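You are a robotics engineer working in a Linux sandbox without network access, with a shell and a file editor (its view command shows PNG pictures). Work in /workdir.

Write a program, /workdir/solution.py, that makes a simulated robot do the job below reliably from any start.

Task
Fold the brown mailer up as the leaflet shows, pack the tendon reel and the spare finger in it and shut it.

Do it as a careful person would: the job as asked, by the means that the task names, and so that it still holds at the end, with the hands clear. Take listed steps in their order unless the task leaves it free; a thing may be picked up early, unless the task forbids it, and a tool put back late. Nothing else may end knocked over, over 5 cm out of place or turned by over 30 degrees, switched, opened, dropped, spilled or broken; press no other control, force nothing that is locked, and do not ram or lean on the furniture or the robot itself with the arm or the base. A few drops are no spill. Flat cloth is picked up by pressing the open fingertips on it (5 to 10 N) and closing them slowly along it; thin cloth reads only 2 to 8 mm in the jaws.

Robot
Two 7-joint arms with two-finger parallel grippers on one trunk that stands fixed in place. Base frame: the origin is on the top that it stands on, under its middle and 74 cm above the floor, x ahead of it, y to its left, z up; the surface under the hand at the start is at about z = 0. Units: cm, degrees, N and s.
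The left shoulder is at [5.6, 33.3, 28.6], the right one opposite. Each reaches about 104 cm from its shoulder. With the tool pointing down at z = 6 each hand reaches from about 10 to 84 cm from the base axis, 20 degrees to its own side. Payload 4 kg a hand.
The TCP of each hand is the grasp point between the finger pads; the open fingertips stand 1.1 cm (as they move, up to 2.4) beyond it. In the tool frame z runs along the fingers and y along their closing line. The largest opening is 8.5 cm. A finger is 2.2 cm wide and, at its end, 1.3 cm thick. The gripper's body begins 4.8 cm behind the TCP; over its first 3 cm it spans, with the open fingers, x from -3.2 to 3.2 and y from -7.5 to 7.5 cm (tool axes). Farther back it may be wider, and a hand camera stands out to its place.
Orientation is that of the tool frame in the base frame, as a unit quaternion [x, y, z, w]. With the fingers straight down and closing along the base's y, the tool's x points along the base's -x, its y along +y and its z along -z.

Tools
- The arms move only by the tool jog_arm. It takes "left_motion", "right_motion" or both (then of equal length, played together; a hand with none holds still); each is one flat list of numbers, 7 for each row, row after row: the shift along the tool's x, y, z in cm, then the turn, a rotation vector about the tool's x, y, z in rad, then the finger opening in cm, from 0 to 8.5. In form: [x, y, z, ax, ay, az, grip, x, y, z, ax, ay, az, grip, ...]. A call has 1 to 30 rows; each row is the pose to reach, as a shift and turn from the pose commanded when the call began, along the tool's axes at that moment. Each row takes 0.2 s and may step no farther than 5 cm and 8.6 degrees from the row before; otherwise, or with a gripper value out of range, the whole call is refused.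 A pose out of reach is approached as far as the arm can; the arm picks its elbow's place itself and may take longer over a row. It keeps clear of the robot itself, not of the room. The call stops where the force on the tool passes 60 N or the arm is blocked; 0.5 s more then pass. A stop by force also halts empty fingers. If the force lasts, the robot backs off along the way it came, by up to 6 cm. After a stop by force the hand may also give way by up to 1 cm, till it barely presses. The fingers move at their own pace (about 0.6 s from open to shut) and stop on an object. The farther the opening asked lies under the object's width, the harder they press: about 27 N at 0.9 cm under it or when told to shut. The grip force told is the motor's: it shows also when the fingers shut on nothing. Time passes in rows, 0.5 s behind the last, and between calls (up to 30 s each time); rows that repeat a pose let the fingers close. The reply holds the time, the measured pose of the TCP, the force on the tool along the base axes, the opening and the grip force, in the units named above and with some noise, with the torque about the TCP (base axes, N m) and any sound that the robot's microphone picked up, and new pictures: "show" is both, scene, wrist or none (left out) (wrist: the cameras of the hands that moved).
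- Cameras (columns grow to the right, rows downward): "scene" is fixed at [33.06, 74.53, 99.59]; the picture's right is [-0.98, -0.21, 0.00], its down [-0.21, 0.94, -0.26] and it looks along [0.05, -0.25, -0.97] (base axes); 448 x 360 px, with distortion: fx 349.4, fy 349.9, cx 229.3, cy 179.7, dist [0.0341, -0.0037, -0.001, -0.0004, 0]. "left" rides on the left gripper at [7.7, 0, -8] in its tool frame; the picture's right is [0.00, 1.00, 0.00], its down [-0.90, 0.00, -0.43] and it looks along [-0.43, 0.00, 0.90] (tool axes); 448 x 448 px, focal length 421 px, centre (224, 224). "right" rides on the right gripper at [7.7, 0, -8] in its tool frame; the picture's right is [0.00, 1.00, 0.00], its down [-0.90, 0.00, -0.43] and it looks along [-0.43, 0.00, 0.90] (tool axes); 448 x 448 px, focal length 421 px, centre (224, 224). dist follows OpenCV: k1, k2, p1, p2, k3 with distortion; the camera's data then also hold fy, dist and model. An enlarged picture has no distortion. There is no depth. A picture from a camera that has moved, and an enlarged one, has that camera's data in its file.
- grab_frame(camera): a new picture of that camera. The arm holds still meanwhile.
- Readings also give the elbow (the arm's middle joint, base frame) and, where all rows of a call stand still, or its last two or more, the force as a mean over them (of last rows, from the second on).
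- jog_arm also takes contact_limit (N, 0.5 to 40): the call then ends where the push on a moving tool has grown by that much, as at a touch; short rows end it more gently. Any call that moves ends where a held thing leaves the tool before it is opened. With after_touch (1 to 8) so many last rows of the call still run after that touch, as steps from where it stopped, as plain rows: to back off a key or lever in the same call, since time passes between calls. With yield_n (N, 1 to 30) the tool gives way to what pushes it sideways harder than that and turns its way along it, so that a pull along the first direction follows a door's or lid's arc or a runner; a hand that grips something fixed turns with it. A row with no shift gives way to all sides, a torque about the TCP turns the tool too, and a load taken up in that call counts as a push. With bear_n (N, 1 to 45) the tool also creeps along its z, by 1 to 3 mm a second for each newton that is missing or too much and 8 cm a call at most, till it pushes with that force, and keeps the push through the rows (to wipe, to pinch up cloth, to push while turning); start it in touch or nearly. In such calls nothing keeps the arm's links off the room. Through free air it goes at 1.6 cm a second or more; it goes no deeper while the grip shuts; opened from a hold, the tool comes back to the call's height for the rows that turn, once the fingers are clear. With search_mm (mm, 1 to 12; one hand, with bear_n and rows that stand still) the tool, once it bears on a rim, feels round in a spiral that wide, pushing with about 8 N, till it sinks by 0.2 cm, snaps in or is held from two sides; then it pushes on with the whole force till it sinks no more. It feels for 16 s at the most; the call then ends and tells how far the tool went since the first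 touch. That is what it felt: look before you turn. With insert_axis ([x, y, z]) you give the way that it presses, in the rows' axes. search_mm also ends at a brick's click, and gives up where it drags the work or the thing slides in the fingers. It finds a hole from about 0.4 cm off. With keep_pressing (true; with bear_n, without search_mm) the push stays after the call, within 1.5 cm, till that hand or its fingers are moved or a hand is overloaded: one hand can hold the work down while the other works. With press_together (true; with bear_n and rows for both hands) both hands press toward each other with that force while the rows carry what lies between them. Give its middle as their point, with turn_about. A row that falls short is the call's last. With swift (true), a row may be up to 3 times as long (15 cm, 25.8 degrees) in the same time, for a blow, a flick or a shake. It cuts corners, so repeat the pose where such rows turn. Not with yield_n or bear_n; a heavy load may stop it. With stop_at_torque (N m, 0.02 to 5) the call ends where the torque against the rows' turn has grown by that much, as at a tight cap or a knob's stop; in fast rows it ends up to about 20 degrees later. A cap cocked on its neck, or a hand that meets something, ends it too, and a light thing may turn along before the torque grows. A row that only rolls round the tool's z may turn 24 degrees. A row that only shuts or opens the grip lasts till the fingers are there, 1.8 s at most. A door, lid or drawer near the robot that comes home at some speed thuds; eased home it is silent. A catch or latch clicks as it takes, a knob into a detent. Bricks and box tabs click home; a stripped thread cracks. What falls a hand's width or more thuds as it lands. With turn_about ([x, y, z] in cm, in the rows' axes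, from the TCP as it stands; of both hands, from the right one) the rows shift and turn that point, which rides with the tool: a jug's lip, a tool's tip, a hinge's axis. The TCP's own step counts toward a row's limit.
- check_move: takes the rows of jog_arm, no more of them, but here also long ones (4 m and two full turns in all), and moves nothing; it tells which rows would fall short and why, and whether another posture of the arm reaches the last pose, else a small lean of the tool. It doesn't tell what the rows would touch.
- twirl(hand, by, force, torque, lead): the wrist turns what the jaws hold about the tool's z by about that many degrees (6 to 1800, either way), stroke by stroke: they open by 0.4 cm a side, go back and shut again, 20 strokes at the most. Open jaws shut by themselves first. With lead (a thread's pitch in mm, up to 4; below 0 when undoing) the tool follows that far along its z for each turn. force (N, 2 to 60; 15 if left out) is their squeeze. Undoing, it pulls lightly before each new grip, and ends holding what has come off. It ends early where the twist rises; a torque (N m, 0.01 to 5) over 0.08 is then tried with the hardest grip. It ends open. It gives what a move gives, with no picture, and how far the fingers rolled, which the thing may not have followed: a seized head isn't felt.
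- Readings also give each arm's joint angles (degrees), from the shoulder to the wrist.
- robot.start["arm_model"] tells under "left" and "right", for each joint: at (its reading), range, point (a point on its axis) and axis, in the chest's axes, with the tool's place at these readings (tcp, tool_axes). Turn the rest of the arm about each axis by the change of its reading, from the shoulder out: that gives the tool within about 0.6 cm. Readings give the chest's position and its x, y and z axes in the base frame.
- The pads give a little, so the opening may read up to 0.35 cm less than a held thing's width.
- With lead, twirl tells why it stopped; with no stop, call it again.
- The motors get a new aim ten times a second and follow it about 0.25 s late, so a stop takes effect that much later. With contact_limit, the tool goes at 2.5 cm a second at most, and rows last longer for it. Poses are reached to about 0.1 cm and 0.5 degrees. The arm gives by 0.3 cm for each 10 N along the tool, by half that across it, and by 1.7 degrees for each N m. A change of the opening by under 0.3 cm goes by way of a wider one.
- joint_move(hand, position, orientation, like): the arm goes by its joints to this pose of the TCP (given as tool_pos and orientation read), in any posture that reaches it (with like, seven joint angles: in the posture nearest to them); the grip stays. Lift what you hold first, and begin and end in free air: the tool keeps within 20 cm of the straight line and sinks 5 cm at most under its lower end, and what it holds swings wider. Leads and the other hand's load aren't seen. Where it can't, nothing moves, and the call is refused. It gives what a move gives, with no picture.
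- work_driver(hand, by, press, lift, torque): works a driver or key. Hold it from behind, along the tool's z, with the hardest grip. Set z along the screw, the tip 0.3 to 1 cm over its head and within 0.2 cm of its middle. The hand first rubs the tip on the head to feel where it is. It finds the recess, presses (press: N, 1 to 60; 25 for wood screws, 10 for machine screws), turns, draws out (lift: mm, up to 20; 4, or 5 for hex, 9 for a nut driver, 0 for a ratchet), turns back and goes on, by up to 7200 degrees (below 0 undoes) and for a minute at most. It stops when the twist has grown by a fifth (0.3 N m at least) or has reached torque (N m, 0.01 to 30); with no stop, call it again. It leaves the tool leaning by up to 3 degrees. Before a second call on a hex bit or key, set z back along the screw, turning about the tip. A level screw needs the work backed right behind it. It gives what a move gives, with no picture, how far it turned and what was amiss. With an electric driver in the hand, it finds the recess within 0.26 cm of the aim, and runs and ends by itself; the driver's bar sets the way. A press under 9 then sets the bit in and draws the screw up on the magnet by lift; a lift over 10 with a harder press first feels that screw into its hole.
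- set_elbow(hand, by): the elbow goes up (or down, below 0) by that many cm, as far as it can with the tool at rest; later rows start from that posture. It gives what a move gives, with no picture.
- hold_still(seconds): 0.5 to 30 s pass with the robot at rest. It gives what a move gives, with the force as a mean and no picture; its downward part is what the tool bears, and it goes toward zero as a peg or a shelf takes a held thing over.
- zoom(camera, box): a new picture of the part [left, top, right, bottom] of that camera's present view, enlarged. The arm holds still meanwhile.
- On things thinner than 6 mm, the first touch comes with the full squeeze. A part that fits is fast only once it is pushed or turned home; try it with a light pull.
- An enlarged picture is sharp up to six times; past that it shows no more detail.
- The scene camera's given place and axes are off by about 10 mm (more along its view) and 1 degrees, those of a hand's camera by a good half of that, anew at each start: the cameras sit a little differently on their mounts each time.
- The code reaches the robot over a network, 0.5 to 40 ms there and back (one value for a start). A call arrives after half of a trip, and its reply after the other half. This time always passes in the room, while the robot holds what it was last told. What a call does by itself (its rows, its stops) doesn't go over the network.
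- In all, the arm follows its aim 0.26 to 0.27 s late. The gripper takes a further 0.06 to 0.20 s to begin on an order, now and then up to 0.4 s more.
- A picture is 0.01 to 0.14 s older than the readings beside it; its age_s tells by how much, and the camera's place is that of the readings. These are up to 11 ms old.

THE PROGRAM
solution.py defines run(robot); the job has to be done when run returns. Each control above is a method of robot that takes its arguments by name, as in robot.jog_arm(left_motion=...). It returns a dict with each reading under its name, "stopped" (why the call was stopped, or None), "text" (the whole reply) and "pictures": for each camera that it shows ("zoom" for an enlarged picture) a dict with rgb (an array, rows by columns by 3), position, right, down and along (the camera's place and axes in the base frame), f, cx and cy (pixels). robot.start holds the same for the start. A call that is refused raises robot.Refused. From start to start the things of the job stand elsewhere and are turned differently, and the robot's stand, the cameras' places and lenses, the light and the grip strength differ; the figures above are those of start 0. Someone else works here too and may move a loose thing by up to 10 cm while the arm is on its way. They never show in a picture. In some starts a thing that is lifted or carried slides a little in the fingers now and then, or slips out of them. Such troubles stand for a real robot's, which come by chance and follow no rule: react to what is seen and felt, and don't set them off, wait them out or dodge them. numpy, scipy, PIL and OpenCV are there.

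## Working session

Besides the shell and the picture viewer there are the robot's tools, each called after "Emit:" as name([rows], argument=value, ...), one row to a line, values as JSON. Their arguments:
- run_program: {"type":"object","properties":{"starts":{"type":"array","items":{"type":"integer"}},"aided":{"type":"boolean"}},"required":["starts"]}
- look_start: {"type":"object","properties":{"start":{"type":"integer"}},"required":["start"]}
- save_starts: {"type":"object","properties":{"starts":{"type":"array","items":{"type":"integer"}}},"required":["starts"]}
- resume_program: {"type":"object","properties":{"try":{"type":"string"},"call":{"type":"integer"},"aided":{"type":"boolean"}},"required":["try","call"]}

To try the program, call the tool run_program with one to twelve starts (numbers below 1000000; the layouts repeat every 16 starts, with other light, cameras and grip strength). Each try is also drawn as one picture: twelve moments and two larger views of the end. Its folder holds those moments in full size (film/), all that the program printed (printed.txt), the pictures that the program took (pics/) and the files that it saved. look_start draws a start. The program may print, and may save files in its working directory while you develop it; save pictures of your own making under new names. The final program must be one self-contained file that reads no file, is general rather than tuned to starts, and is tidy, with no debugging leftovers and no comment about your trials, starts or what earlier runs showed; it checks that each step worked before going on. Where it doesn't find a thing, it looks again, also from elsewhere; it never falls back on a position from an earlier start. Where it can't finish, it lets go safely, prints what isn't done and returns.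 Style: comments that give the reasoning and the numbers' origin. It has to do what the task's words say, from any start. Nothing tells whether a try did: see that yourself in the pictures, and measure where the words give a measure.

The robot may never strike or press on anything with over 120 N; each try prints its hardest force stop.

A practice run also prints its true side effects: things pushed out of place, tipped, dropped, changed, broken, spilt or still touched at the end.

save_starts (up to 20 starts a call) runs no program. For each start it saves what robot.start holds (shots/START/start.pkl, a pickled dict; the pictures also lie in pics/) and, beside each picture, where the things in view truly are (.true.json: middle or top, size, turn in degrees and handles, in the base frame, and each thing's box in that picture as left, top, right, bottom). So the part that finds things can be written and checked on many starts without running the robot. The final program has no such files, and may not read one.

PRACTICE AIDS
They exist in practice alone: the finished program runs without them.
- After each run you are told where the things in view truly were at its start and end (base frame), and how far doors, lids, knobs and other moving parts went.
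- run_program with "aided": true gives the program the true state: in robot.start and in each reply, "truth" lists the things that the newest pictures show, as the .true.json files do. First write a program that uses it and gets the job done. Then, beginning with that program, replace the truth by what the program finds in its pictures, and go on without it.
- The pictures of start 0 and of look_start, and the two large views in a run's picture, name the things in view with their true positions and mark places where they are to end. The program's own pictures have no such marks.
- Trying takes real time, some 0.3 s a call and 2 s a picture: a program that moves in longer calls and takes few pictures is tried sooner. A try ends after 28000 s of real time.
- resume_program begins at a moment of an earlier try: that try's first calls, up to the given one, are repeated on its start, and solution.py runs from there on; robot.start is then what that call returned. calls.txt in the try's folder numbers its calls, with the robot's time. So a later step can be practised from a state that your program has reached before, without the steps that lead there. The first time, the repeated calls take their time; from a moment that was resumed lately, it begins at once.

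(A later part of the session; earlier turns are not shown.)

Emit:
run_program(starts=[53,21,34,47,57,37], aided=true)

```text
start 53: the program ran to its end; ended at 414 s after 202 calls; force stops 0; side effects: none; picture: runs/078_start53/film.png
truly, at the start (base frame, cm): brown mailer middle [28.1, 37.4, 0.1], turned 152.0 degrees; tendon reel middle [47.4, 46.3, 0.9], turned 112.0 degrees; brown mailer inside top [27.9, 37.0, 0.3], turned 152.0 degrees; spare finger middle [35.7, 58.2, 1.0], turned -154.0 degrees; leaflet middle [45.4, 5.0, 13.3], turned -139.0 degrees; lid middle [61.5, 68.6, 27.4], turned -135.0 degrees; brown mailer left front ear middle [41.3, 39.5, 0.1], turned to -0.0 degrees (shut 90.0, open 0.0); silica gel jar middle [61.5, 68.6, 21.9], turned -135.0 degrees; brown mailer front wall middle [31.9, 44.5, 0.1], turned to 0.0 degrees (shut 90.0, open 0.0); brown mailer left lid wing middle [29.3, 18.4, 0.1], turned to 0.0 degrees (shut 90.0, open 0.0); brown mailer left outer wall middle [38.5, 31.9, 0.1], turned to -0.0 degrees (shut 90.0, open 0.0); brown mailer left wall top middle [41.4, 30.3, 0.1], turned to -0.0 degrees (shut 90.0, open 0.0); brown mailer left inner wall middle [44.3, 28.8, 0.1], turned to -0.0 degrees (shut 90.0, open 0.0); brown mailer left back ear middle [33.8, 25.3, 0.1], turned to 0.0 degrees (shut 90.0, open 0.0); brown mailer right front ear middle [22.4, 49.4, 0.1], turned to -0.0 degrees (shut 90.0, open 0.0); brown mailer tuck flap middle [17.0, 16.3, 0.1], turned to -0.0 degrees (shut 90.0, open 0.0)
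truly, at the end (base frame, cm): brown mailer middle [22.3, 47.5, 0.1], turned -68.0 degrees; tendon reel middle [47.4, 46.3, 0.9], turned 112.0 degrees; brown mailer inside top [22.7, 47.7, 0.3], turned -68.0 degrees; spare finger middle [35.7, 58.2, 1.0], turned -154.0 degrees; brown mailer tuck flap middle [33.9, 52.2, 16.3], turned to -0.4 degrees (shut 90.0, open 0.0); brown mailer right lid wing middle [33.3, 41.2, 10.2], turned to 0.5 degrees (shut 90.0, open 0.0); leaflet middle [45.4, 5.0, 13.3], turned -139.0 degrees; brown mailer lid middle [29.6, 50.5, 10.2], turned to -39.7 degrees (shut 90.0, open 0.0); brown mailer right inner wall middle [29.2, 30.6, 0.1], turned to 0.1 degrees (shut 90.0, open 0.0); brown mailer right front ear middle [20.7, 35.4, 2.8], turned to -0.9 degrees (shut 90.0, open 0.0); brown mailer right wall top middle [28.0, 33.6, 0.1], turned to -0.1 degrees (shut 90.0, open 0.0); brown mailer left lid wing middle [25.9, 59.7, 10.2], turned to 0.5 degrees (shut 90.0, open 0.0); brown mailer right outer wall middle [26.7, 36.6, 0.1], turned to 0.0 degrees (shut 90.0, open 0.0); brown mailer back wall middle [26.9, 49.4, 3.2], turned to 92.8 degrees (shut 90.0, open 0.0); brown mailer front wall middle [16.7, 45.3, 3.0], turned to 72.0 degrees (shut 90.0, open 0.0); brown mailer left front ear middle [12.7, 55.2, 2.9], turned to -0.9 degrees (shut 90.0, open 0.0)
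truly, parts that move: brown mailer left front ear turns from 90 (shut) to 0 (open) degrees: -0 at the start, -0.9 to -0 on the way, -0.9 at the end; brown mailer front wall turns from 90 (shut) to 0 (open) degrees: 0 at the start, 0 to 92.9 on the way, 72 at the end; brown mailer left lid wing turns from 90 (shut) to 0 (open) degrees: 0 at the start, 0 to 2.5 on the way, 0.5 at the end; brown mailer left outer wall turns from 90 (shut) to 0 (open) degrees: -0 at the start, -0.9 to 1.1 on the way, -0.1 at the end; brown mailer left wall top turns from 90 (shut) to 0 (open) degrees: -0 at the start, -0.9 to 0.1 on the way, -0.2 at the end; brown mailer left inner wall turns from 90 (shut) to 0 (open) degrees: -0 at the start, -0 to 1.1 on the way, 0.1 at the end; brown mailer left back ear turns from 90 (shut) to 0 (open) degrees: 0 at the start, -80.3 to 0.2 on the way, -45.7 at the end; brown mailer right front ear turns from 90 (shut) to 0 (open) degrees: -0 at the start, -0.9 to -0 on the way, -0.9 at the end
Giving up: dev stop. Not done: fold in the left back ear; fold in the left front ear; fold in the right back e

start 21: the program ran to its end; ended at 336 s after 184 calls; force stops 0; side effects: none; picture: runs/078_start21/film.png
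truly, at the start (base frame, cm): brown mailer middle [28.1, 37.4, 0.1], turned 152.0 degrees; tendon reel middle [47.4, 46.3, 0.9], turned 112.0 degrees; brown mailer inside top [27.9, 37.0, 0.3], turned 152.0 degrees; spare finger middle [35.7, 58.2, 1.0], turned -154.0 degrees; leaflet middle [45.4, 5.0, 13.3], turned -139.0 degrees; brown mailer left front ear middle [41.3, 39.5, 0.1], turned to -0.0 degrees (shut 90.0, open 0.0); brown mailer front wall middle [31.9, 44.5, 0.1], turned to 0.0 degrees (shut 90.0, open 0.0); brown mailer left lid wing middle [29.3, 18.4, 0.1], turned to 0.0 degrees (shut 90.0, open 0.0); brown mailer left outer wall middle [38.5, 31.9, 0.1], turned to -0.0 degrees (shut 90.0, open 0.0); brown mailer left back ear middle [33.8, 25.3, 0.1], turned to 0.0 degrees (shut 90.0, open 0.0); brown mailer left wall top middle [41.4, 30.3, 0.1], turned to -0.0 degrees (shut 90.0, open 0.0); brown mailer left inner wall middle [44.3, 28.8, 0.1], turned to -0.0 degrees (shut 90.0, open 0.0); brown mailer right front ear middle [22.4, 49.4, 0.1], turned to -0.0 degrees (shut 90.0, open 0.0); brown mailer tuck flap middle [17.0, 16.3, 0.1], turned to -0.0 degrees (shut 90.0, open 0.0); brown mailer lid middle [20.6, 23.0, 0.1], turned to -0.0 degrees (shut 90.0, open 0.0); brown mailer right outer wall middle [17.7, 42.8, 0.1], turned to -0.0 degrees (shut 90.0, open 0.0)
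truly, at the end (base frame, cm): brown mailer middle [22.3, 49.2, 0.1], turned 81.0 degrees; tendon reel middle [47.4, 46.3, 0.9], turned 112.0 degrees; brown mailer inside top [21.9, 49.2, 0.3], turned 81.0 degrees; spare finger middle [35.7, 58.2, 1.0], turned -154.0 degrees; brown mailer tuck flap middle [9.2, 51.2, 15.7], turned to -0.2 degrees (shut 90.0, open 0.0); brown mailer left lid wing middle [12.7, 40.6, 10.0], turned to 0.2 degrees (shut 90.0, open 0.0); brown mailer lid middle [14.2, 50.4, 9.9], turned to -44.0 degrees (shut 90.0, open 0.0); brown mailer left front ear middle [26.6, 37.7, 2.9], turned to -0.8 degrees (shut 90.0, open 0.0); brown mailer right lid wing middle [15.7, 60.3, 10.0], turned to 0.2 degrees (shut 90.0, open 0.0); brown mailer left back ear middle [14.3, 40.3, 3.1], turned to -45.7 degrees (shut 90.0, open 0.0); brown mailer left inner wall middle [19.6, 31.1, 0.1], turned to 0.1 degrees (shut 90.0, open 0.0); brown mailer left wall top middle [20.0, 34.3, 0.1], turned to -0.1 degrees (shut 90.0, open 0.0); brown mailer left outer wall middle [20.5, 37.6, 0.1], turned to -0.0 degrees (shut 90.0, open 0.0); brown mailer front wall middle [28.2, 48.3, 3.0], turned to 72.3 degrees (shut 90.0, open 0.0); brown mailer back wall middle [17.3, 49.9, 3.2], turned to 92.5 degrees (shut 90.0, open 0.0); brown mailer right back ear middle [17.2, 60.0, 3.1], turned to -45.7 degrees (shut 90.0, open 0.0)
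truly, parts that move: brown mailer left front ear turns from 90 (shut) to 0 (open) degrees: -0 at the start, -0.9 to -0 on the way, -0.8 at the end; brown mailer front wall turns from 90 (shut) to 0 (open) degrees: 0 at the start, 0 to 93.6 on the way, 72.3 at the end; brown mailer left lid wing turns from 90 (shut) to 0 (open) degrees: 0 at the start, 0 to 0.3 on the way, 0.2 at the end; brown mailer left outer wall turns from 90 (shut) to 0 (open) degrees: -0 at the start, -1.9 to 0.1 on the way, -0 at the end; brown mailer left back ear turns from 90 (shut) to 0 (open) degrees: 0 at the start, -80.3 to 0.2 on the way, -45.7 at the end; brown mailer left wall top turns from 90 (shut) to 0 (open) degrees: -0 at the start, -1 to 0.4 on the way, -0.1 at the end; brown mailer left inner wall turns from 90 (shut) to 0 (open) degrees: -0 at the start, -0 to 1.2 on the way, 0.1 at the end; brown mailer right front ear turns from 90 (shut) to 0 (open) degrees: -0 at the start, -0.9 to -0 on the way, -0.8 at the end
Giving up: dev stop. Not done: fold in the left back ear; fold in the left front ear; fold in the right back e

start 34: the program ran to its end; ended at 284 s after 154 calls; force stops 0; side effects: none; picture: runs/078_start34/film.png
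truly, at the start (base frame, cm): brown mailer middle [27.5, 43.4, 0.1], turned -108.0 degrees; tendon reel middle [49.2, 59.3, 0.9], turned 172.0 degrees; brown mailer inside top [27.9, 43.3, 0.3], turned -108.0 degrees; spare finger middle [38.3, 64.7, 1.0], turned -44.0 degrees; silica gel jar middle [68.6, 75.7, 21.9], turned -135.0 degrees; brown mailer left inner wall middle [33.2, 60.8, 0.1], turned to -0.0 degrees (shut 90.0, open 0.0); brown mailer left wall top middle [32.2, 57.7, 0.1], turned to -0.0 degrees (shut 90.0, open 0.0); brown mailer left back ear middle [38.4, 51.0, 0.1], turned to 0.0 degrees (shut 90.0, open 0.0); leaflet middle [57.6, 15.3, 13.3], turned -138.0 degrees; brown mailer left lid wing middle [46.0, 47.8, 0.1], turned to 0.0 degrees (shut 90.0, open 0.0); brown mailer left outer wall middle [31.2, 54.6, 0.1], turned to -0.0 degrees (shut 90.0, open 0.0); brown mailer left front ear middle [23.2, 56.0, 0.1], turned to -0.0 degrees (shut 90.0, open 0.0); brown mailer back wall middle [35.3, 40.9, 0.1], turned to -0.0 degrees (shut 90.0, open 0.0); brown mailer lid middle [42.9, 38.4, 0.1], turned to -0.0 degrees (shut 90.0, open 0.0); desiccant pot middle [75.7, 85.6, 17.8], turned -135.0 degrees; brown mailer right lid wing middle [39.8, 28.9, 0.1], turned to 0.0 degrees (shut 90.0, open 0.0)
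truly, at the end (base frame, cm): brown mailer middle [27.5, 43.7, 0.1], turned -107.0 degrees; brown mailer inside top [27.9, 43.6, 0.3], turned -107.0 degrees; spare finger middle [38.3, 64.7, 1.0], turned -44.0 degrees; brown mailer right lid wing middle [32.3, 31.8, 9.9], turned to 0.0 degrees (shut 90.0, open 0.0); brown mailer tuck flap middle [40.1, 39.8, 15.6], turned to 0.1 degrees (shut 90.0, open 0.0); brown mailer left lid wing middle [38.2, 50.8, 9.9], turned to 0.0 degrees (shut 90.0, open 0.0); brown mailer right back ear middle [30.8, 32.3, 3.1], turned to -45.7 degrees (shut 90.0, open 0.0); brown mailer lid middle [35.3, 41.3, 9.9], turned to -45.0 degrees (shut 90.0, open 0.0); brown mailer right inner wall middle [22.1, 26.3, 0.1], turned to 0.1 degrees (shut 90.0, open 0.0); brown mailer right wall top middle [23.0, 29.3, 0.1], turned to -0.1 degrees (shut 90.0, open 0.0); brown mailer right outer wall middle [24.0, 32.5, 0.1], turned to 0.0 degrees (shut 90.0, open 0.0); brown mailer right front ear middle [18.5, 35.3, 2.8], turned to -0.8 degrees (shut 90.0, open 0.0); brown mailer left back ear middle [36.7, 51.3, 3.1], turned to -45.7 degrees (shut 90.0, open 0.0); brown mailer left front ear middle [24.8, 55.7, 2.8], turned to -0.8 degrees (shut 90.0, open 0.0); brown mailer back wall middle [32.2, 42.3, 3.2], turned to 93.0 degrees (shut 90.0, open 0.0); leaflet middle [57.6, 15.3, 13.3], turned -138.0 degrees
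truly, parts that move: brown mailer left inner wall turns from 90 (shut) to 0 (open) degrees: -0 at the start, -0 to -0 on the way, -0 at the end; brown mailer left wall top turns from 90 (shut) to 0 (open) degrees: -0 at the start, -0 to -0 on the way, -0 at the end; brown mailer left back ear turns from 90 (shut) to 0 (open) degrees: 0 at the start, -80.3 to 0.1 on the way, -45.7 at the end; brown mailer left lid wing turns from 90 (shut) to 0 (open) degrees: 0 at the start, 0 to 0 on the way, 0 at the end; brown mailer left outer wall turns from 90 (shut) to 0 (open) degrees: -0 at the start, -0 to 0.2 on the way, 0.2 at the end; brown mailer left front ear turns from 90 (shut) to 0 (open) degrees: -0 at the start, -0.9 to -0 on the way, -0.8 at the end; brown mailer back wall turns from 90 (shut) to 0 (open) degrees: -0 at the start, -0.1 to 141.8 on the way, 93 at the end; brown mailer lid turns from 90 (shut) to 0 (open) degrees: -0 at the start, -80.9 to 42.8 on the way, -45 at the end
Giving up: dev stop. Not done: fold in the left back ear; fold in the left front ear; fold in the right back e

start 47: the program ran to its end; ended at 303 s after 160 calls; force stops 0; side effects: none; picture: runs/078_start47/film.png
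truly, at the start (base frame, cm): brown mailer middle [28.1, 41.9, 0.1], turned -109.0 degrees; tendon reel middle [53.7, 51.0, 0.9], turned 12.0 degrees; brown mailer inside top [28.5, 41.7, 0.3], turned -109.0 degrees; spare finger middle [45.7, 66.3, 1.0], turned 177.0 degrees; brown mailer left back ear middle [39.0, 49.4, 0.1], turned to 0.0 degrees (shut 90.0, open 0.0); brown mailer left lid wing middle [46.6, 46.1, 0.1], turned to 0.0 degrees (shut 90.0, open 0.0); brown mailer left outer wall middle [31.8, 53.0, 0.1], turned to -0.0 degrees (shut 90.0, open 0.0); brown mailer left wall top middle [32.9, 56.1, 0.1], turned to -0.0 degrees (shut 90.0, open 0.0); brown mailer back wall middle [35.8, 39.3, 0.1], turned to -0.0 degrees (shut 90.0, open 0.0); brown mailer left inner wall middle [33.9, 59.2, 0.1], turned to -0.0 degrees (shut 90.0, open 0.0); brown mailer lid middle [43.4, 36.7, 0.1], turned to -0.0 degrees (shut 90.0, open 0.0); brown mailer left front ear middle [23.9, 54.5, 0.1], turned to -0.0 degrees (shut 90.0, open 0.0); brown mailer tuck flap middle [50.7, 34.3, 0.1], turned to -0.0 degrees (shut 90.0, open 0.0); brown mailer front wall middle [20.4, 44.5, 0.1], turned to 0.0 degrees (shut 90.0, open 0.0); brown mailer right back ear middle [32.2, 29.2, 0.1], turned to 0.0 degrees (shut 90.0, open 0.0); brown mailer right lid wing middle [40.3, 27.3, 0.1], turned to 0.0 degrees (shut 90.0, open 0.0)
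truly, at the end (base frame, cm): brown mailer middle [27.6, 42.4, 0.1], turned -107.0 degrees; tendon reel middle [53.7, 51.0, 0.9], turned 12.0 degrees; brown mailer inside top [28.0, 42.3, 0.3], turned -107.0 degrees; spare finger middle [45.7, 66.3, 1.0], turned 177.0 degrees; brown mailer tuck flap middle [39.3, 38.9, 16.3], turned to -0.0 degrees (shut 90.0, open 0.0); brown mailer right lid wing middle [32.2, 30.7, 10.2], turned to 0.0 degrees (shut 90.0, open 0.0); brown mailer right back ear middle [31.0, 31.0, 3.1], turned to -45.7 degrees (shut 90.0, open 0.0); brown mailer lid middle [35.0, 40.2, 10.2], turned to -40.2 degrees (shut 90.0, open 0.0); brown mailer right inner wall middle [22.4, 24.9, 0.1], turned to 0.1 degrees (shut 90.0, open 0.0); brown mailer right wall top middle [23.3, 28.0, 0.1], turned to -0.1 degrees (shut 90.0, open 0.0); brown mailer left lid wing middle [37.8, 49.7, 10.2], turned to 0.0 degrees (shut 90.0, open 0.0); brown mailer right outer wall middle [24.2, 31.1, 0.1], turned to 0.0 degrees (shut 90.0, open 0.0); brown mailer right front ear middle [18.7, 33.9, 2.8], turned to -0.8 degrees (shut 90.0, open 0.0); leaflet middle [61.9, 21.8, 13.3], turned -141.0 degrees; brown mailer back wall middle [32.3, 41.0, 3.2], turned to 93.7 degrees (shut 90.0, open 0.0); brown mailer left back ear middle [36.7, 50.1, 3.1], turned to -45.7 degrees (shut 90.0, open 0.0)
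truly, parts that move: brown mailer left back ear turns from 90 (shut) to 0 (open) degrees: 0 at the start, -80.3 to 0.1 on the way, -45.7 at the end; brown mailer left lid wing turns from 90 (shut) to 0 (open) degrees: 0 at the start, -0.6 to 2.2 on the way, 0 at the end; brown mailer left outer wall turns from 90 (shut) to 0 (open) degrees: -0 at the start, -0 to 0.3 on the way, 0.1 at the end; brown mailer left wall top turns from 90 (shut) to 0 (open) degrees: -0 at the start, -0.1 to -0 on the way, -0.1 at the end; brown mailer back wall turns from 90 (shut) to 0 (open) degrees: -0 at the start, -1.3 to 143.4 on the way, 93.7 at the end; brown mailer left inner wall turns from 90 (shut) to 0 (open) degrees: -0 at the start, -0 to -0 on the way, -0 at the end; brown mailer lid turns from 90 (shut) to 0 (open) degrees: -0 at the start, -79 to 33.8 on the way, -40.2 at the end; brown mailer left front ear turns from 90 (shut) to 0 (open) degrees: -0 at the start, -0.9 to -0 on the way, -0.8 at the end
Giving up: dev stop. Not done: fold in the left back ear; fold in the left front ear; fold in the right back e

start 57: the program ran to its end; ended at 326 s after 170 calls; force stops 0; side effects: none; picture: runs/078_start57/film.png
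truly, at the start (base frame, cm): brown mailer middle [26.4, 39.6, 0.1], turned -158.0 degrees; tendon reel middle [55.7, 57.7, 0.9], turned -153.0 degrees; brown mailer inside top [26.6, 39.2, 0.3], turned -158.0 degrees; spare finger middle [52.3, 42.0, 1.0], turned 34.0 degrees; lid middle [68.6, 75.7, 27.4], turned -135.0 degrees; brown mailer left inner wall middle [43.4, 46.5, 0.1], turned to -0.0 degrees (shut 90.0, open 0.0); brown mailer left wall top middle [40.4, 45.3, 0.1], turned to -0.0 degrees (shut 90.0, open 0.0); silica gel jar middle [68.6, 75.7, 21.9], turned -135.0 degrees; brown mailer left front ear middle [33.3, 51.0, 0.1], turned to -0.0 degrees (shut 90.0, open 0.0); brown mailer left outer wall middle [37.3, 44.0, 0.1], turned to -0.0 degrees (shut 90.0, open 0.0); leaflet middle [59.7, 15.3, 13.3], turned -138.0 degrees; brown mailer tuck flap middle [35.5, 17.5, 0.1], turned to -0.0 degrees (shut 90.0, open 0.0); brown mailer left back ear middle [39.3, 36.2, 0.1], turned to 0.0 degrees (shut 90.0, open 0.0); brown mailer front wall middle [23.4, 47.1, 0.1], turned to 0.0 degrees (shut 90.0, open 0.0); brown mailer lid middle [32.6, 24.6, 0.1], turned to -0.0 degrees (shut 90.0, open 0.0); brown mailer right lid wing middle [23.4, 20.8, 0.1], turned to 0.0 degrees (shut 90.0, open 0.0)
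truly, at the end (base frame, cm): brown mailer middle [23.9, 48.6, 0.1], turned -47.0 degrees; tendon reel middle [55.7, 57.7, 0.9], turned -153.0 degrees; brown mailer inside top [24.2, 48.9, 0.3], turned -47.0 degrees; spare finger middle [52.3, 42.0, 1.0], turned 34.0 degrees; brown mailer right lid wing middle [36.6, 46.9, 10.0], turned to 0.1 degrees (shut 90.0, open 0.0); brown mailer tuck flap middle [33.4, 57.5, 15.9], turned to -0.1 degrees (shut 90.0, open 0.0); brown mailer left lid wing middle [23.0, 61.4, 10.0], turned to 0.4 degrees (shut 90.0, open 0.0); brown mailer lid middle [29.8, 54.1, 10.0], turned to -43.1 degrees (shut 90.0, open 0.0); brown mailer right back ear middle [35.6, 45.9, 3.1], turned to -45.7 degrees (shut 90.0, open 0.0); brown mailer right front ear middle [26.8, 36.7, 2.8], turned to -0.9 degrees (shut 90.0, open 0.0); brown mailer right inner wall middle [36.5, 35.3, 0.1], turned to 0.0 degrees (shut 90.0, open 0.0); brown mailer right wall top middle [34.3, 37.7, 0.1], turned to -0.0 degrees (shut 90.0, open 0.0); brown mailer right outer wall middle [32.0, 40.1, 0.1], turned to 0.0 degrees (shut 90.0, open 0.0); brown mailer left front ear middle [12.2, 52.2, 2.8], turned to -0.9 degrees (shut 90.0, open 0.0); brown mailer front wall middle [19.5, 44.5, 3.0], turned to 71.3 degrees (shut 90.0, open 0.0); brown mailer back wall middle [27.6, 52.0, 3.2], turned to 93.0 degrees (shut 90.0, open 0.0)
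truly, parts that move: brown mailer left inner wall turns from 90 (shut) to 0 (open) degrees: -0 at the start, -0 to -0 on the way, -0 at the end; brown mailer left wall top turns from 90 (shut) to 0 (open) degrees: -0 at the start, -0 to -0 on the way, -0 at the end; brown mailer left front ear turns from 90 (shut) to 0 (open) degrees: -0 at the start, -1 to -0 on the way, -0.9 at the end; brown mailer left outer wall turns from 90 (shut) to 0 (open) degrees: -0 at the start, -0.4 to 0.2 on the way, -0.4 at the end; brown mailer tuck flap turns from 90 (shut) to 0 (open) degrees: -0 at the start, -0.7 to 8.3 on the way, -0.1 at the end; brown mailer left back ear turns from 90 (shut) to 0 (open) degrees: 0 at the start, -80.3 to 0.2 on the way, -45.7 at the end; brown mailer front wall turns from 90 (shut) to 0 (open) degrees: 0 at the start, 0 to 90.3 on the way, 71.3 at the end; brown mailer lid turns from 90 (shut) to 0 (open) degrees: -0 at the start, -79.6 to 45.6 on the way, -43.1 at the end
Giving up: dev stop. Not done: fold in the left back ear; fold in the left front ear; fold in the right back e

start 37: the program ran to its end; ended at 323 s after 173 calls; force stops 0; side effects: none; picture: runs/078_start37/film.png
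truly, at the start (base frame, cm): brown mailer middle [28.1, 37.4, 0.1], turned 152.0 degrees; tendon reel middle [47.4, 46.3, 0.9], turned 112.0 degrees; brown mailer inside top [27.9, 37.0, 0.3], turned 152.0 degrees; spare finger middle [35.7, 58.2, 1.0], turned -154.0 degrees; leaflet middle [45.4, 5.0, 13.3], turned -139.0 degrees; lid middle [61.5, 68.6, 27.4], turned -135.0 degrees; silica gel jar middle [61.5, 68.6, 21.9], turned -135.0 degrees; brown mailer left lid wing middle [29.3, 18.4, 0.1], turned to 0.0 degrees (shut 90.0, open 0.0); brown mailer left front ear middle [41.3, 39.5, 0.1], turned to -0.0 degrees (shut 90.0, open 0.0); brown mailer left back ear middle [33.8, 25.3, 0.1], turned to 0.0 degrees (shut 90.0, open 0.0); brown mailer front wall middle [31.9, 44.5, 0.1], turned to 0.0 degrees (shut 90.0, open 0.0); brown mailer tuck flap middle [17.0, 16.3, 0.1], turned to -0.0 degrees (shut 90.0, open 0.0); brown mailer lid middle [20.6, 23.0, 0.1], turned to -0.0 degrees (shut 90.0, open 0.0); brown mailer left inner wall middle [44.3, 28.8, 0.1], turned to -0.0 degrees (shut 90.0, open 0.0); brown mailer left outer wall middle [38.5, 31.9, 0.1], turned to -0.0 degrees (shut 90.0, open 0.0); brown mailer left wall top middle [41.4, 30.3, 0.1], turned to -0.0 degrees (shut 90.0, open 0.0)
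truly, at the end (base frame, cm): brown mailer middle [33.9, 22.2, 0.1], turned 31.0 degrees; tendon reel middle [47.4, 46.3, 0.9], turned 112.0 degrees; brown mailer inside top [33.7, 22.6, 0.3], turned 31.0 degrees; spare finger middle [35.7, 58.2, 1.0], turned -154.0 degrees; brown mailer tuck flap middle [28.0, 32.1, 16.7], turned to -0.4 degrees (shut 90.0, open 0.0); brown mailer left lid wing middle [21.6, 23.3, 10.4], turned to 0.3 degrees (shut 90.0, open 0.0); brown mailer lid middle [30.2, 28.5, 10.3], turned to -38.7 degrees (shut 90.0, open 0.0); brown mailer right lid wing middle [38.7, 33.7, 10.4], turned to -0.2 degrees (shut 90.0, open 0.0); brown mailer left front ear middle [27.9, 11.5, 2.9], turned to -0.8 degrees (shut 90.0, open 0.0); brown mailer left back ear middle [22.1, 22.6, 3.1], turned to -45.8 degrees (shut 90.0, open 0.0); brown mailer back wall middle [31.4, 26.4, 3.2], turned to 95.4 degrees (shut 90.0, open 0.0); brown mailer front wall middle [37.1, 17.1, 3.0], turned to 72.5 degrees (shut 90.0, open 0.0); brown mailer left outer wall middle [23.9, 16.1, 0.1], turned to 0.0 degrees (shut 90.0, open 0.0); brown mailer left wall top middle [21.1, 14.4, 0.1], turned to -0.5 degrees (shut 90.0, open 0.0); leaflet middle [45.4, 5.0, 13.3], turned -139.0 degrees; brown mailer left inner wall middle [18.3, 12.7, 0.1], turned to 0.5 degrees (shut 90.0, open 0.0)
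truly, parts that move: brown mailer left lid wing turns from 90 (shut) to 0 (open) degrees: 0 at the start, 0 to 0.3 on the way, 0.3 at the end; brown mailer left front ear turns from 90 (shut) to 0 (open) degrees: -0 at the start, -0.9 to -0 on the way, -0.8 at the end; brown mailer left back ear turns from 90 (shut) to 0 (open) degrees: 0 at the start, -80.3 to 0.2 on the way, -45.8 at the end; brown mailer front wall turns from 90 (shut) to 0 (open) degrees: 0 at the start, 0 to 92.2 on the way, 72.5 at the end; brown mailer tuck flap turns from 90 (shut) to 0 (open) degrees: -0 at the start, -2.7 to 8.7 on the way, -0.4 at the end; brown mailer lid turns from 90 (shut) to 0 (open) degrees: -0 at the start, -77.9 to 37.4 on the way, -38.7 at the end; brown mailer left inner wall turns from 90 (shut) to 0 (open) degrees: -0 at the start, -0 to 1.2 on the way, 0.5 at the end; brown mailer left outer wall turns from 90 (shut) to 0 (open) degrees: -0 at the start, -1.5 to 0.2 on the way, 0 at the end
Giving up: dev stop. Not done: fold in the left back ear; fold in the left front ear; fold in the right back e
```

```bash
cd /workdir; for s in 53 21 34 47 57 37; do echo "--- $s"; ./lg runs/078_start$s 0 150 | grep -v glance; done
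```

```text
--- 53
 67s c45 survey [28.09 37.21 152.3 ] [-0.1 0.2 0.3] Table(yaw=-134.5, low=array([-76.5, -25.5]), high=array([43. , 43.5])) [45.73 4.93 -138.66] [(arra
 67s c45 == 0 raise the front wall [109s] [28.1 37.2 152.3]
 87s c55 hold right base [-4.6 5. 0.7] lean 35 g 6.64
 87s c55 bend left m 1.4 axis [-0. -0. 1.] cam [0. -1. 0.] tip [-5.5 -12.2 0. ]
 130s c77 find2 prior [-0.1 0. 0.3] err [-0.1 0.1 0.3] 0.98/0.05 fw=72(72) 
 130s c77 == 1 raise the back wall [227s] [28.1 37.3 152.3]
 140s c79 item tendon reel [47.18 46.42 0. ] 0.97 [0.2 0.2 -112. ]
 140s c79 slide 2.0 [28.1 37.28 152.26] [28.1 35.28 152.26]
 149s c83 hold left pinch [-4.1 -5.1 3.4] lean 15 g 0.24
 160s c91 find4 prior [-0.1 -0.1 0.3] err [-0.1 0.1 0.6] 0.98/0.05 
 178s c100 hold right flap [-17.6 -0. 0.4] lean 20 g 6.88
 178s c100 bend left m 1.2 axis [-0.2 -0. 1. ] cam [0. -1. 0.] tip [4.5 27.8 0.2]
 198s c112 tip [5.2 27.1 0.7] F [0.7 2.2 0.4] lid=12
 200s c114 tip [5.2 25.9 3.4] F [-1.1 2.4 1.2] lid=20 bw=2
 201s c116 tip [5.3 23.4 6.9] F [0. 0. -0.6] tf=2 lid=25 bw=8
 202s c118 tip [5.3 20.9 10.4] F [-0.3 0.1 -1.1] tf=4 lid=32 bw=14
 204s c120 tip [4.8 17.5 13.8] F [-0.1 1.3 0.2] tf=4 lid=38 bw=23
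 205s c122 tip [4.8 14.5 15.8] F [-0.3 1.3 0.2] tf=4 lid=39 bw=34
 206s c124 tip [4.8 11.3 17.3] F [0.2 1.1 -1.4] tf=4 lid=39 bw=45
 231s c136 find6 prior [-0.2 0.1 0.4] err [-0.2 0. -0.3] 0.96/0.05 bw=57(56) lid=18(19) 
 231s c136 == 2 set the back wall upright [444s] [28.4 35.6 151.7]
 284s c146 item spare finger [35.69 58.24 -154.01] 1.00 [0. 0. 0.]
 287s c148 item tendon reel [47.18 46.37 0. ] 0.97 [0.1 0.2 -112. ]
 287s c148 slide 54.0 [28.36 35.62 151.68] [22.36 47.62 291.68]
 300s c154 hold left pinch [-2.7 -5.1 3.3] lean 30 g 0.22
 323s c161 hold right pinch [4.1 -5.1 3.4] lean 15 g 0.24
 343s c172 find8 prior [-0.2 0. -0.4] err [0. -0.1 -0.3] 0.95/0.05 bw=51(50) 
 368s c183 hold right flap [17.6 0. 0.3] lean 20 g 7.27
 368s c183 bend left m 1.8 axis [-0.2 0.3 0.9] cam [1. 0.1 0.2] tip [-7. 11.1 15.4]
 414s c201 find10 prior [-0.1 0.2 -0.5] err [-0.1 0.1 0.2] 0.98/0.05 bw=93(93) lid=-40(-40) lbe=-47(-46) rbe=-46(-46) 
 414s c201 == 3 fold in the left back ear [769s] [22.4 47.6 292.2]
 414s c201 PRINT Giving up: dev stop. Not done: fold in the left back ear; fold in the left front ear; fold in the right back ear; fold in the right f
 414s c201 end [769s, cpu 86] lfe=-1 fw=72 lwing=0 low=-0 lwt=-0 liw=0 lbe=-46 rfe=-1 tf=-0 lid=-40 bw=93 rbe=-46 rwing=0 row=0 rwt=-0 riw=0
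--- 21
 65s c44 survey [28.05 37.32 152.28] [0. 0.1 0.3] Table(yaw=-134.75, low=array([-76.5, -26. ]), high=array([43. , 43.5])) [45.64 4.96 -138.65] [(array
 65s c44 == 0 raise the front wall [115s] [28.1 37.3 152.3]
 89s c59 hold right base [-4.6 5. 0.7] lean 35 g 6.69
 89s c59 bend left m 1.4 axis [-0. -0. 1.] cam [0. -1. 0.] tip [-5.5 -12.2 0. ]
 133s c82 find2 prior [-0.2 -0.5 0.3] err [0. 0.1 0.1] 0.98/0.05 fw=72(72) 
 133s c82 == 1 raise the back wall [239s] [27.8 37.1 152.1]
 145s c85 item spare finger [35.14 58.07 -155.93] 0.60 [0.6 -0.1 -1.9]
 148s c87 item spare finger [35.7 58.3 -154.01] 1.00 [0. -0.1 0. ]
 151s c89 item spare finger [35.68 58.25 -154.22] 1.00 [0. -0.1 -0.2]
 153s c91 item tendon reel [47.23 46.42 0. ] 0.97 [0.2 0.1 -112. ]
 153s c91 slide 21.0 [27.84 37.14 152.09] [21.84 49.14 442.09]
 162s c95 hold left pinch [-2.5 -5.1 3.4] lean 0 g 0.26
 181s c102 hold left pinch [2.6 -5.1 3.4] lean 15 g 0.22
 198s c114 find4 prior [0. 0. 0.2] err [0.1 0.1 0.3] 0.99/0.05 
 217s c124 hold right flap [-17.6 0. 0.4] lean 20 g 6.76
 217s c124 bend left m 2.2 axis [0.2 -0.2 1. ] cam [0. -1. -0.2] tip [3.1 27.7 0.4]
 234s c134 tip [2.7 27.4 0.7] F [-0.3 1.1 0.2] lid=10
 235s c136 tip [2.8 26.1 3.3] F [0.4 2.1 0.5] lid=20
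 237s c138 tip [2.8 23.4 6.7] F [0.8 0.5 -0.2] tf=3 lid=24 bw=8
 238s c140 tip [2.8 20.9 10.2] F [0.5 0.4 0.1] tf=4 lid=31 bw=14
 239s c142 tip [3.2 17.6 13.7] F [-0.1 0.7 -0.6] low=-2 tf=4 lid=33 bw=26
 240s c144 tip [3.3 14.6 15.7] F [0.4 1.2 -0.5] low=-2 tf=4 lid=34 bw=37
 242s c146 tip [3.2 11.2 17.1] F [-0.2 0.5 -0.1] tf=4 lid=35 bw=48
 265s c158 find6 prior [0.1 0.4 1.3] err [0. 0. 0.5] 0.99/0.05 bw=58(57) lid=15(16) 
 265s c158 == 2 set the back wall upright [506s] [22.2 49.2 81.5]
 293s c168 hold right flap [-17.6 0. 0.4] lean 20 g 6.75
 293s c168 bend left m 1.8 axis [0.2 0.3 0.9] cam [1. -0.1 -0.2] tip [7. 11.4 15.4]
 336s c183 find8 prior [0.2 -0.1 0.2] err [0. 0.2 0.5] 0.98/0.05 bw=94(92) lid=-45(-44) lbe=-46(-46) rbe=-46(-46) 
 336s c183 == 3 fold in the left back ear [663s] [22.1 49.2 81.5]
 336s c183 PRINT Giving up: dev stop. Not done: fold in the left back ear; fold in the left front ear; fold in the right back ear; fold in the right f
 336s c183 end [663s, cpu 59] lfe=-1 fw=72 lwing=0 low=-0 lbe=-46 lwt=-0 liw=0 rfe=-1 tf=-0 lid=-44 row=0 bw=92 rwing=0 rbe=-46 rwt=-0 riw=-0
--- 34
 74s c48 survey [27.52 43.35 -108.15] [0. 0. -0.2] Table(yaw=-135.25, low=array([-86.5, -26.5]), high=array([36. , 43.5])) [57.5 15.1 -137.6] [(array(
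 74s c48 == 0 raise the front wall [124s] [27.5 43.3 -108.2]
 94s c58 hold right base [3.4 3.6 0.7] lean 35 g 6.67
 94s c58 bend left m 2.1 axis [-0.5 -0. 0.9] cam [0. -1. 0.] tip [3.2 -12.2 0.3]
 135s c80 find2 prior [-0.3 0.1 0. ] err [0.2 0. -0.1] 0.99/0.05 fw=71(71) 
 135s c80 == 1 raise the back wall [246s] [27.6 43.4 -108.1]
 157s c91 hold right flap [17.6 -0. 0.4] lean 20 g 6.75
 157s c91 bend left m 2.2 axis [-0.2 -0.2 1. ] cam [0. 1. 0.2] tip [-3.1 27.7 0.4]
 182s c105 tip [-2.6 27.6 0.9] F [-0.3 2.2 0.4] lid=14
 184s c107 tip [-2.7 26.3 3.5] F [0. 1.5 0.1] bw=2 lid=21
 185s c109 tip [-2.5 23.6 6.9] F [0.3 -0.1 0.1] bw=7 lid=27 tf=2
 187s c111 tip [-2.4 21.1 10.1] F [0.2 1.3 -0.1] bw=12 lid=35 tf=3
 188s c113 tip [-3.1 17.8 13.7] F [0.6 1.4 0.2] bw=22 lid=39 tf=4 row=-2
 189s c115 tip [-3. 14.7 15.8] F [-0.2 1.1 -0.4] bw=33 lid=40 tf=4
 190s c117 tip [-3.1 11.3 17.2] F [0.2 -0.3 0. ] bw=43 lid=43 tf=4
 213s c129 find4 prior [-0.1 0.2 -0.4] err [0. 0.1 0.2] 0.94/0.05 bw=55(53) lid=18(21) 
 213s c129 == 2 set the back wall upright [411s] [27.6 43.6 -107.8]
 237s c138 hold right flap [17.6 -0. 0.4] lean 20 g 6.72
 237s c138 bend left m 1.8 axis [-0.2 0.3 0.9] cam [-1. -0.1 -0.2] tip [-7. 11.7 15.2]
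 284s c153 find6 prior [-0.1 0.3 -1. ] err [0. 0.1 -0.2] 0.94/0.05 bw=94(93) lid=-46(-45) lbe=-45(-46) rbe=-46(-46) 
 284s c153 == 3 fold in the left back ear [547s] [27.6 43.7 -107.2]
 284s c153 PRINT Giving up: dev stop. Not done: fold in the left back ear; fold in the left front ear; fold in the right back ear; fold in the right f
 284s c153 end [547s, cpu 46] liw=-0 lwt=-0 lbe=-46 lwing=0 low=0 lfe=-1 bw=93 lid=-45 rwing=0 riw=0 rwt=-0 tf=0 rbe=-46 row=0 rfe=-1 fw=71
--- 47
 79s c51 survey [28.14 41.71 -108.65] [0.2 0.1 0.3] Table(yaw=-135.75, low=array([-96.5, -26.5]), high=array([25. , 43.5])) [62.16 21.64 -140.91] [(ar
 79s c51 == 0 raise the front wall [123s] [28.1 41.7 -108.7]
 100s c62 hold right base [3.4 3.6 0.7] lean 35 g 6.75
 100s c62 bend left m 2.1 axis [-0.5 -0. 0.9] cam [0. -1. 0.] tip [3.2 -12.2 0.3]
 141s c84 find2 prior [-0.2 0.3 0.2] err [0.1 0.1 0.1] 0.97/0.05 fw=71(72) 
 141s c84 == 1 raise the back wall [240s] [28.2 41.8 -108.9]
 172s c97 hold right flap [17.6 0. 0.4] lean 20 g 6.82
 172s c97 bend left m 2.2 axis [-0.2 -0.2 1. ] cam [0. 1. 0.2] tip [-3.1 27.7 0.4]
 192s c109 tip [-2.6 27.4 0.9] F [-0.2 1.5 0.2] lid=8
 194s c111 tip [-2.8 26.3 3.7] F [-3.4 6.8 2.5] lid=18
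 196s c113 tip [-2.6 23.3 6.7] F [-0.1 0.2 0. ] bw=8 lid=24 tf=3
 197s c115 tip [-2.6 20.7 10.3] F [-0.1 1.4 0. ] bw=15 lid=30 tf=4
 198s c117 tip [-3.2 17.4 13.8] F [0. 0.2 -0.4] bw=27 lid=32 tf=4 row=-2
 199s c119 tip [-3. 14.2 15.8] F [0.3 1.4 -0.3] bw=37 lid=34 tf=4
 200s c121 tip [-3.1 10.9 17.1] F [-0.5 1.6 -0.9] bw=49 lid=34 tf=4
 224s c133 find4 prior [0. 0.4 -1.9] err [0. 0. -0.4] 0.93/0.05 bw=60(58) lid=15(16) 
 224s c133 == 2 set the back wall upright [396s] [27.6 42.3 -107.4]
 256s c143 hold right flap [17.6 -0. 0.4] lean 20 g 6.84
 256s c143 bend left m 1.8 axis [-0.2 0.3 0.9] cam [-1. -0.1 -0.2] tip [-7. 10.9 15.6]
 303s c159 find6 prior [-0.1 0.1 -0.3] err [0.1 0.2 0.3] 0.99/0.05 bw=94(94) lid=-40(-40) lbe=-46(-46) rbe=-46(-46) 
 303s c159 == 3 fold in the left back ear [548s] [27.8 42.3 -106.7]
 303s c159 PRINT Giving up: dev stop. Not done: fold in the left back ear; fold in the left front ear; fold in the right back ear; fold in the right f
 303s c159 end [548s, cpu 44] lbe=-46 lwing=0 low=0 lwt=-0 bw=94 liw=-0 lid=-40 lfe=-1 tf=-0 fw=71 rbe=-46 rwing=0 riw=0 rwt=-0 row=0 rfe=-1
--- 57
 65s c44 survey [26.51 39.4 -157.77] [0. 0.2 0.2] Table(yaw=-135.0, low=array([-86.5, -26. ]), high=array([35. , 43.5])) [60. 15.3 -137.54] [(array([5
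 65s c44 == 0 raise the front wall [118s] [26.5 39.4 -157.8]
 85s c54 hold right base [-3.5 1.9 0.7] lean 35 g 6.64
 85s c54 bend left m 3.0 axis [-0.2 -0. 1. ] cam [0. -1. 0.] tip [-4.8 -12.2 0.2]
 126s c76 find2 prior [-0.3 0.1 0.4] err [0. 0.1 0.3] 0.98/0.06 fw=70(72) 
 126s c76 == 1 raise the back wall [238s] [26.6 39.6 -157.7]
 150s c79 item spare finger [52.4 42. 34.4] 1.00 [0.1 -0.1 0.4]
 152s c81 item tendon reel [55.8 57.7 0. ] 0.92 [-0.1 0. 153. ]
 152s c81 slide 30.0 [26.58 39.61 -157.7 ] [23.58 48.61 -47.7 ]
 167s c86 hold left pinch [-2.7 -5.1 3.3] lean 30 g 0.23
 184s c94 find4 prior [-0.2 -0.1 0.3] err [0. 0. 0.2] 0.99/0.05 
 201s c105 hold right flap [17.6 0. 0.4] lean 20 g 6.76
 201s c105 bend left m 0.6 axis [-0.5 -0.2 0.9] cam [0. 1. 0.2] tip [-3.2 27.7 0.5]
 223s c118 tip [-2.2 27.4 1.4] F [0.4 1.8 0.3] lid=13
 225s c120 tip [-2.3 26.1 4. ] F [-0.8 1. 0.5] lid=22 bw=2
 226s c122 tip [-2.1 23.7 7.4] F [0.3 0.4 0. ] tf=2 lid=26 bw=8
 228s c124 tip [-2.1 21.3 10.8] F [0.2 0.1 -0.6] tf=4 lid=33 bw=13
 229s c126 tip [-3.1 17.8 14.1] F [-0.3 0.6 0.6] tf=4 lid=39 bw=23 row=-2
 230s c128 tip [-3.1 14.7 16. ] F [0.1 1.4 -0.7] tf=4 lid=43 bw=31 row=-2
 231s c130 tip [-3.1 11.3 17.5] F [-0.5 0.8 -0.6] tf=4 lid=46 bw=41
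 259s c145 find6 prior [-0.1 0.3 -0.6] err [0.1 0. -0.3] 0.97/0.05 bw=53(52) lid=22(22) 
 259s c145 == 2 set the back wall upright [507s] [23.9 48.4 -47.3]
 283s c154 hold right flap [17.6 0. 0.4] lean 20 g 6.76
 283s c154 bend left m 1.8 axis [-0.2 0.3 0.9] cam [1. 0.1 0.2] tip [-7. 11.5 15.2]
 326s c169 find8 prior [0. 0.4 -0.4] err [0. 0.2 0.3] 0.99/0.05 bw=94(93) lid=-45(-43) lbe=-45(-46) rbe=-47(-46) 
 326s c169 == 3 fold in the left back ear [644s] [24.1 48.7 -46.7]
 326s c169 PRINT Giving up: dev stop. Not done: fold in the left back ear; fold in the left front ear; fold in the right back ear; fold in the right f
 326s c169 end [644s, cpu 63] liw=-0 lwt=-0 lfe=-1 low=-0 tf=-0 lbe=-46 fw=71 lid=-43 rwing=0 lwing=0 bw=93 rbe=-46 rfe=-1 row=0 rwt=-0 riw=0
--- 37
 65s c44 survey [28.15 37.24 152.14] [-0.1 0.1 0.1] Table(yaw=-135.0, low=array([-76.5, -26. ]), high=array([42.5, 43. ])) [45.5 4.95 -138.71] [(array
 65s c44 == 0 raise the front wall [115s] [28.2 37.2 152.1]
 89s c58 hold right base [-4.6 5. 0.7] lean 35 g 6.73
 89s c58 bend left m 1.5 axis [-0. -0. 1.] cam [0. -1. 0.] tip [-5.5 -12.2 0. ]
 132s c81 find2 prior [-0.2 -0.2 -0.1] err [0. 0.1 0.3] 0.99/0.05 fw=73(73) 
 132s c81 == 1 raise the back wall [248s] [28.1 37.4 152.3]
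 145s c84 item spare finger [35.21 57.88 -155.71] 0.61 [0.6 0.1 -1.7]
 147s c86 item spare finger [35.7 58.1 -154.01] 0.99 [0. 0.1 0. ]
 150s c88 item spare finger [35.63 58.02 -154.69] 1.00 [0.1 0.1 -0.7]
 153s c90 item tendon reel [47.21 46.26 0. ] 0.97 [0. 0.2 -112. ]
 153s c90 slide 32.0 [28.08 37.42 152.31] [34.08 22.42 392.31]
 165s c95 hold left pinch [-4.1 -5.1 3.4] lean 15 g 0.26
 184s c103 find4 prior [0.1 -0.1 0.4] err [0. 0. 0.3] 0.98/0.05 
 205s c113 hold right flap [-17.6 -0. 0.4] lean 20 g 6.76
 205s c113 bend left m 2.2 axis [0.2 -0.2 1. ] cam [0. 1. 0.2] tip [3.1 27.7 0.4]
 225s c125 tip [2.5 27.7 0.8] F [0. 1.4 0.2] lid=8
 227s c127 tip [2.7 26.7 3.5] F [1.6 6.5 1.1] lid=18
 228s c129 tip [2.5 23.8 6.8] F [0. 0. 0.4] tf=3 lid=24 bw=8
 229s c131 tip [2.5 21.1 10.4] F [0.2 1.3 -1.1] tf=4 lid=31 bw=15
 231s c133 tip [3. 17.8 13.6] F [-0.9 0.9 0. ] tf=4 lid=36 bw=24
 232s c135 tip [2.9 14.6 15.8] F [1.1 0.1 0.8] tf=4 lid=37 bw=35
 233s c137 tip [2.8 11.6 17.2] F [0.1 -0.1 -0.9] tf=4 lid=37 bw=46
 256s c149 find6 prior [0. 0.2 0.4] err [-0.1 0. -0.5] 0.95/0.05 bw=57(56) lid=17(18) 
 256s c149 == 2 set the back wall upright [502s] [33.7 22.2 31.5]
 278s c157 hold right flap [-17.6 -0. 0.4] lean 20 g 6.80
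 278s c157 bend left m 1.8 axis [0.2 0.3 0.9] cam [1. -0.1 -0.2] tip [7. 11.3 15.4]
 323s c172 find8 prior [0. 0.3 0.7] err [0. 0.1 0.2] 0.97/0.05 bw=96(95) lid=-39(-39) lbe=-45(-46) rbe=-45(-46) 
 323s c172 == 3 fold in the left back ear [635s] [33.8 22.2 31.2]
 323s c172 PRINT Giving up: dev stop. Not done: fold in the left back ear; fold in the left front ear; fold in the right back ear; fold in the right f
 323s c172 end [635s, cpu 56] lwing=0 lfe=-1 lbe=-46 fw=72 tf=-0 lid=-39 liw=0 low=0 lwt=-0 bw=95 rwing=-0 rbe=-46 rfe=-1 row=0 rwt=-0 riw=-0
```

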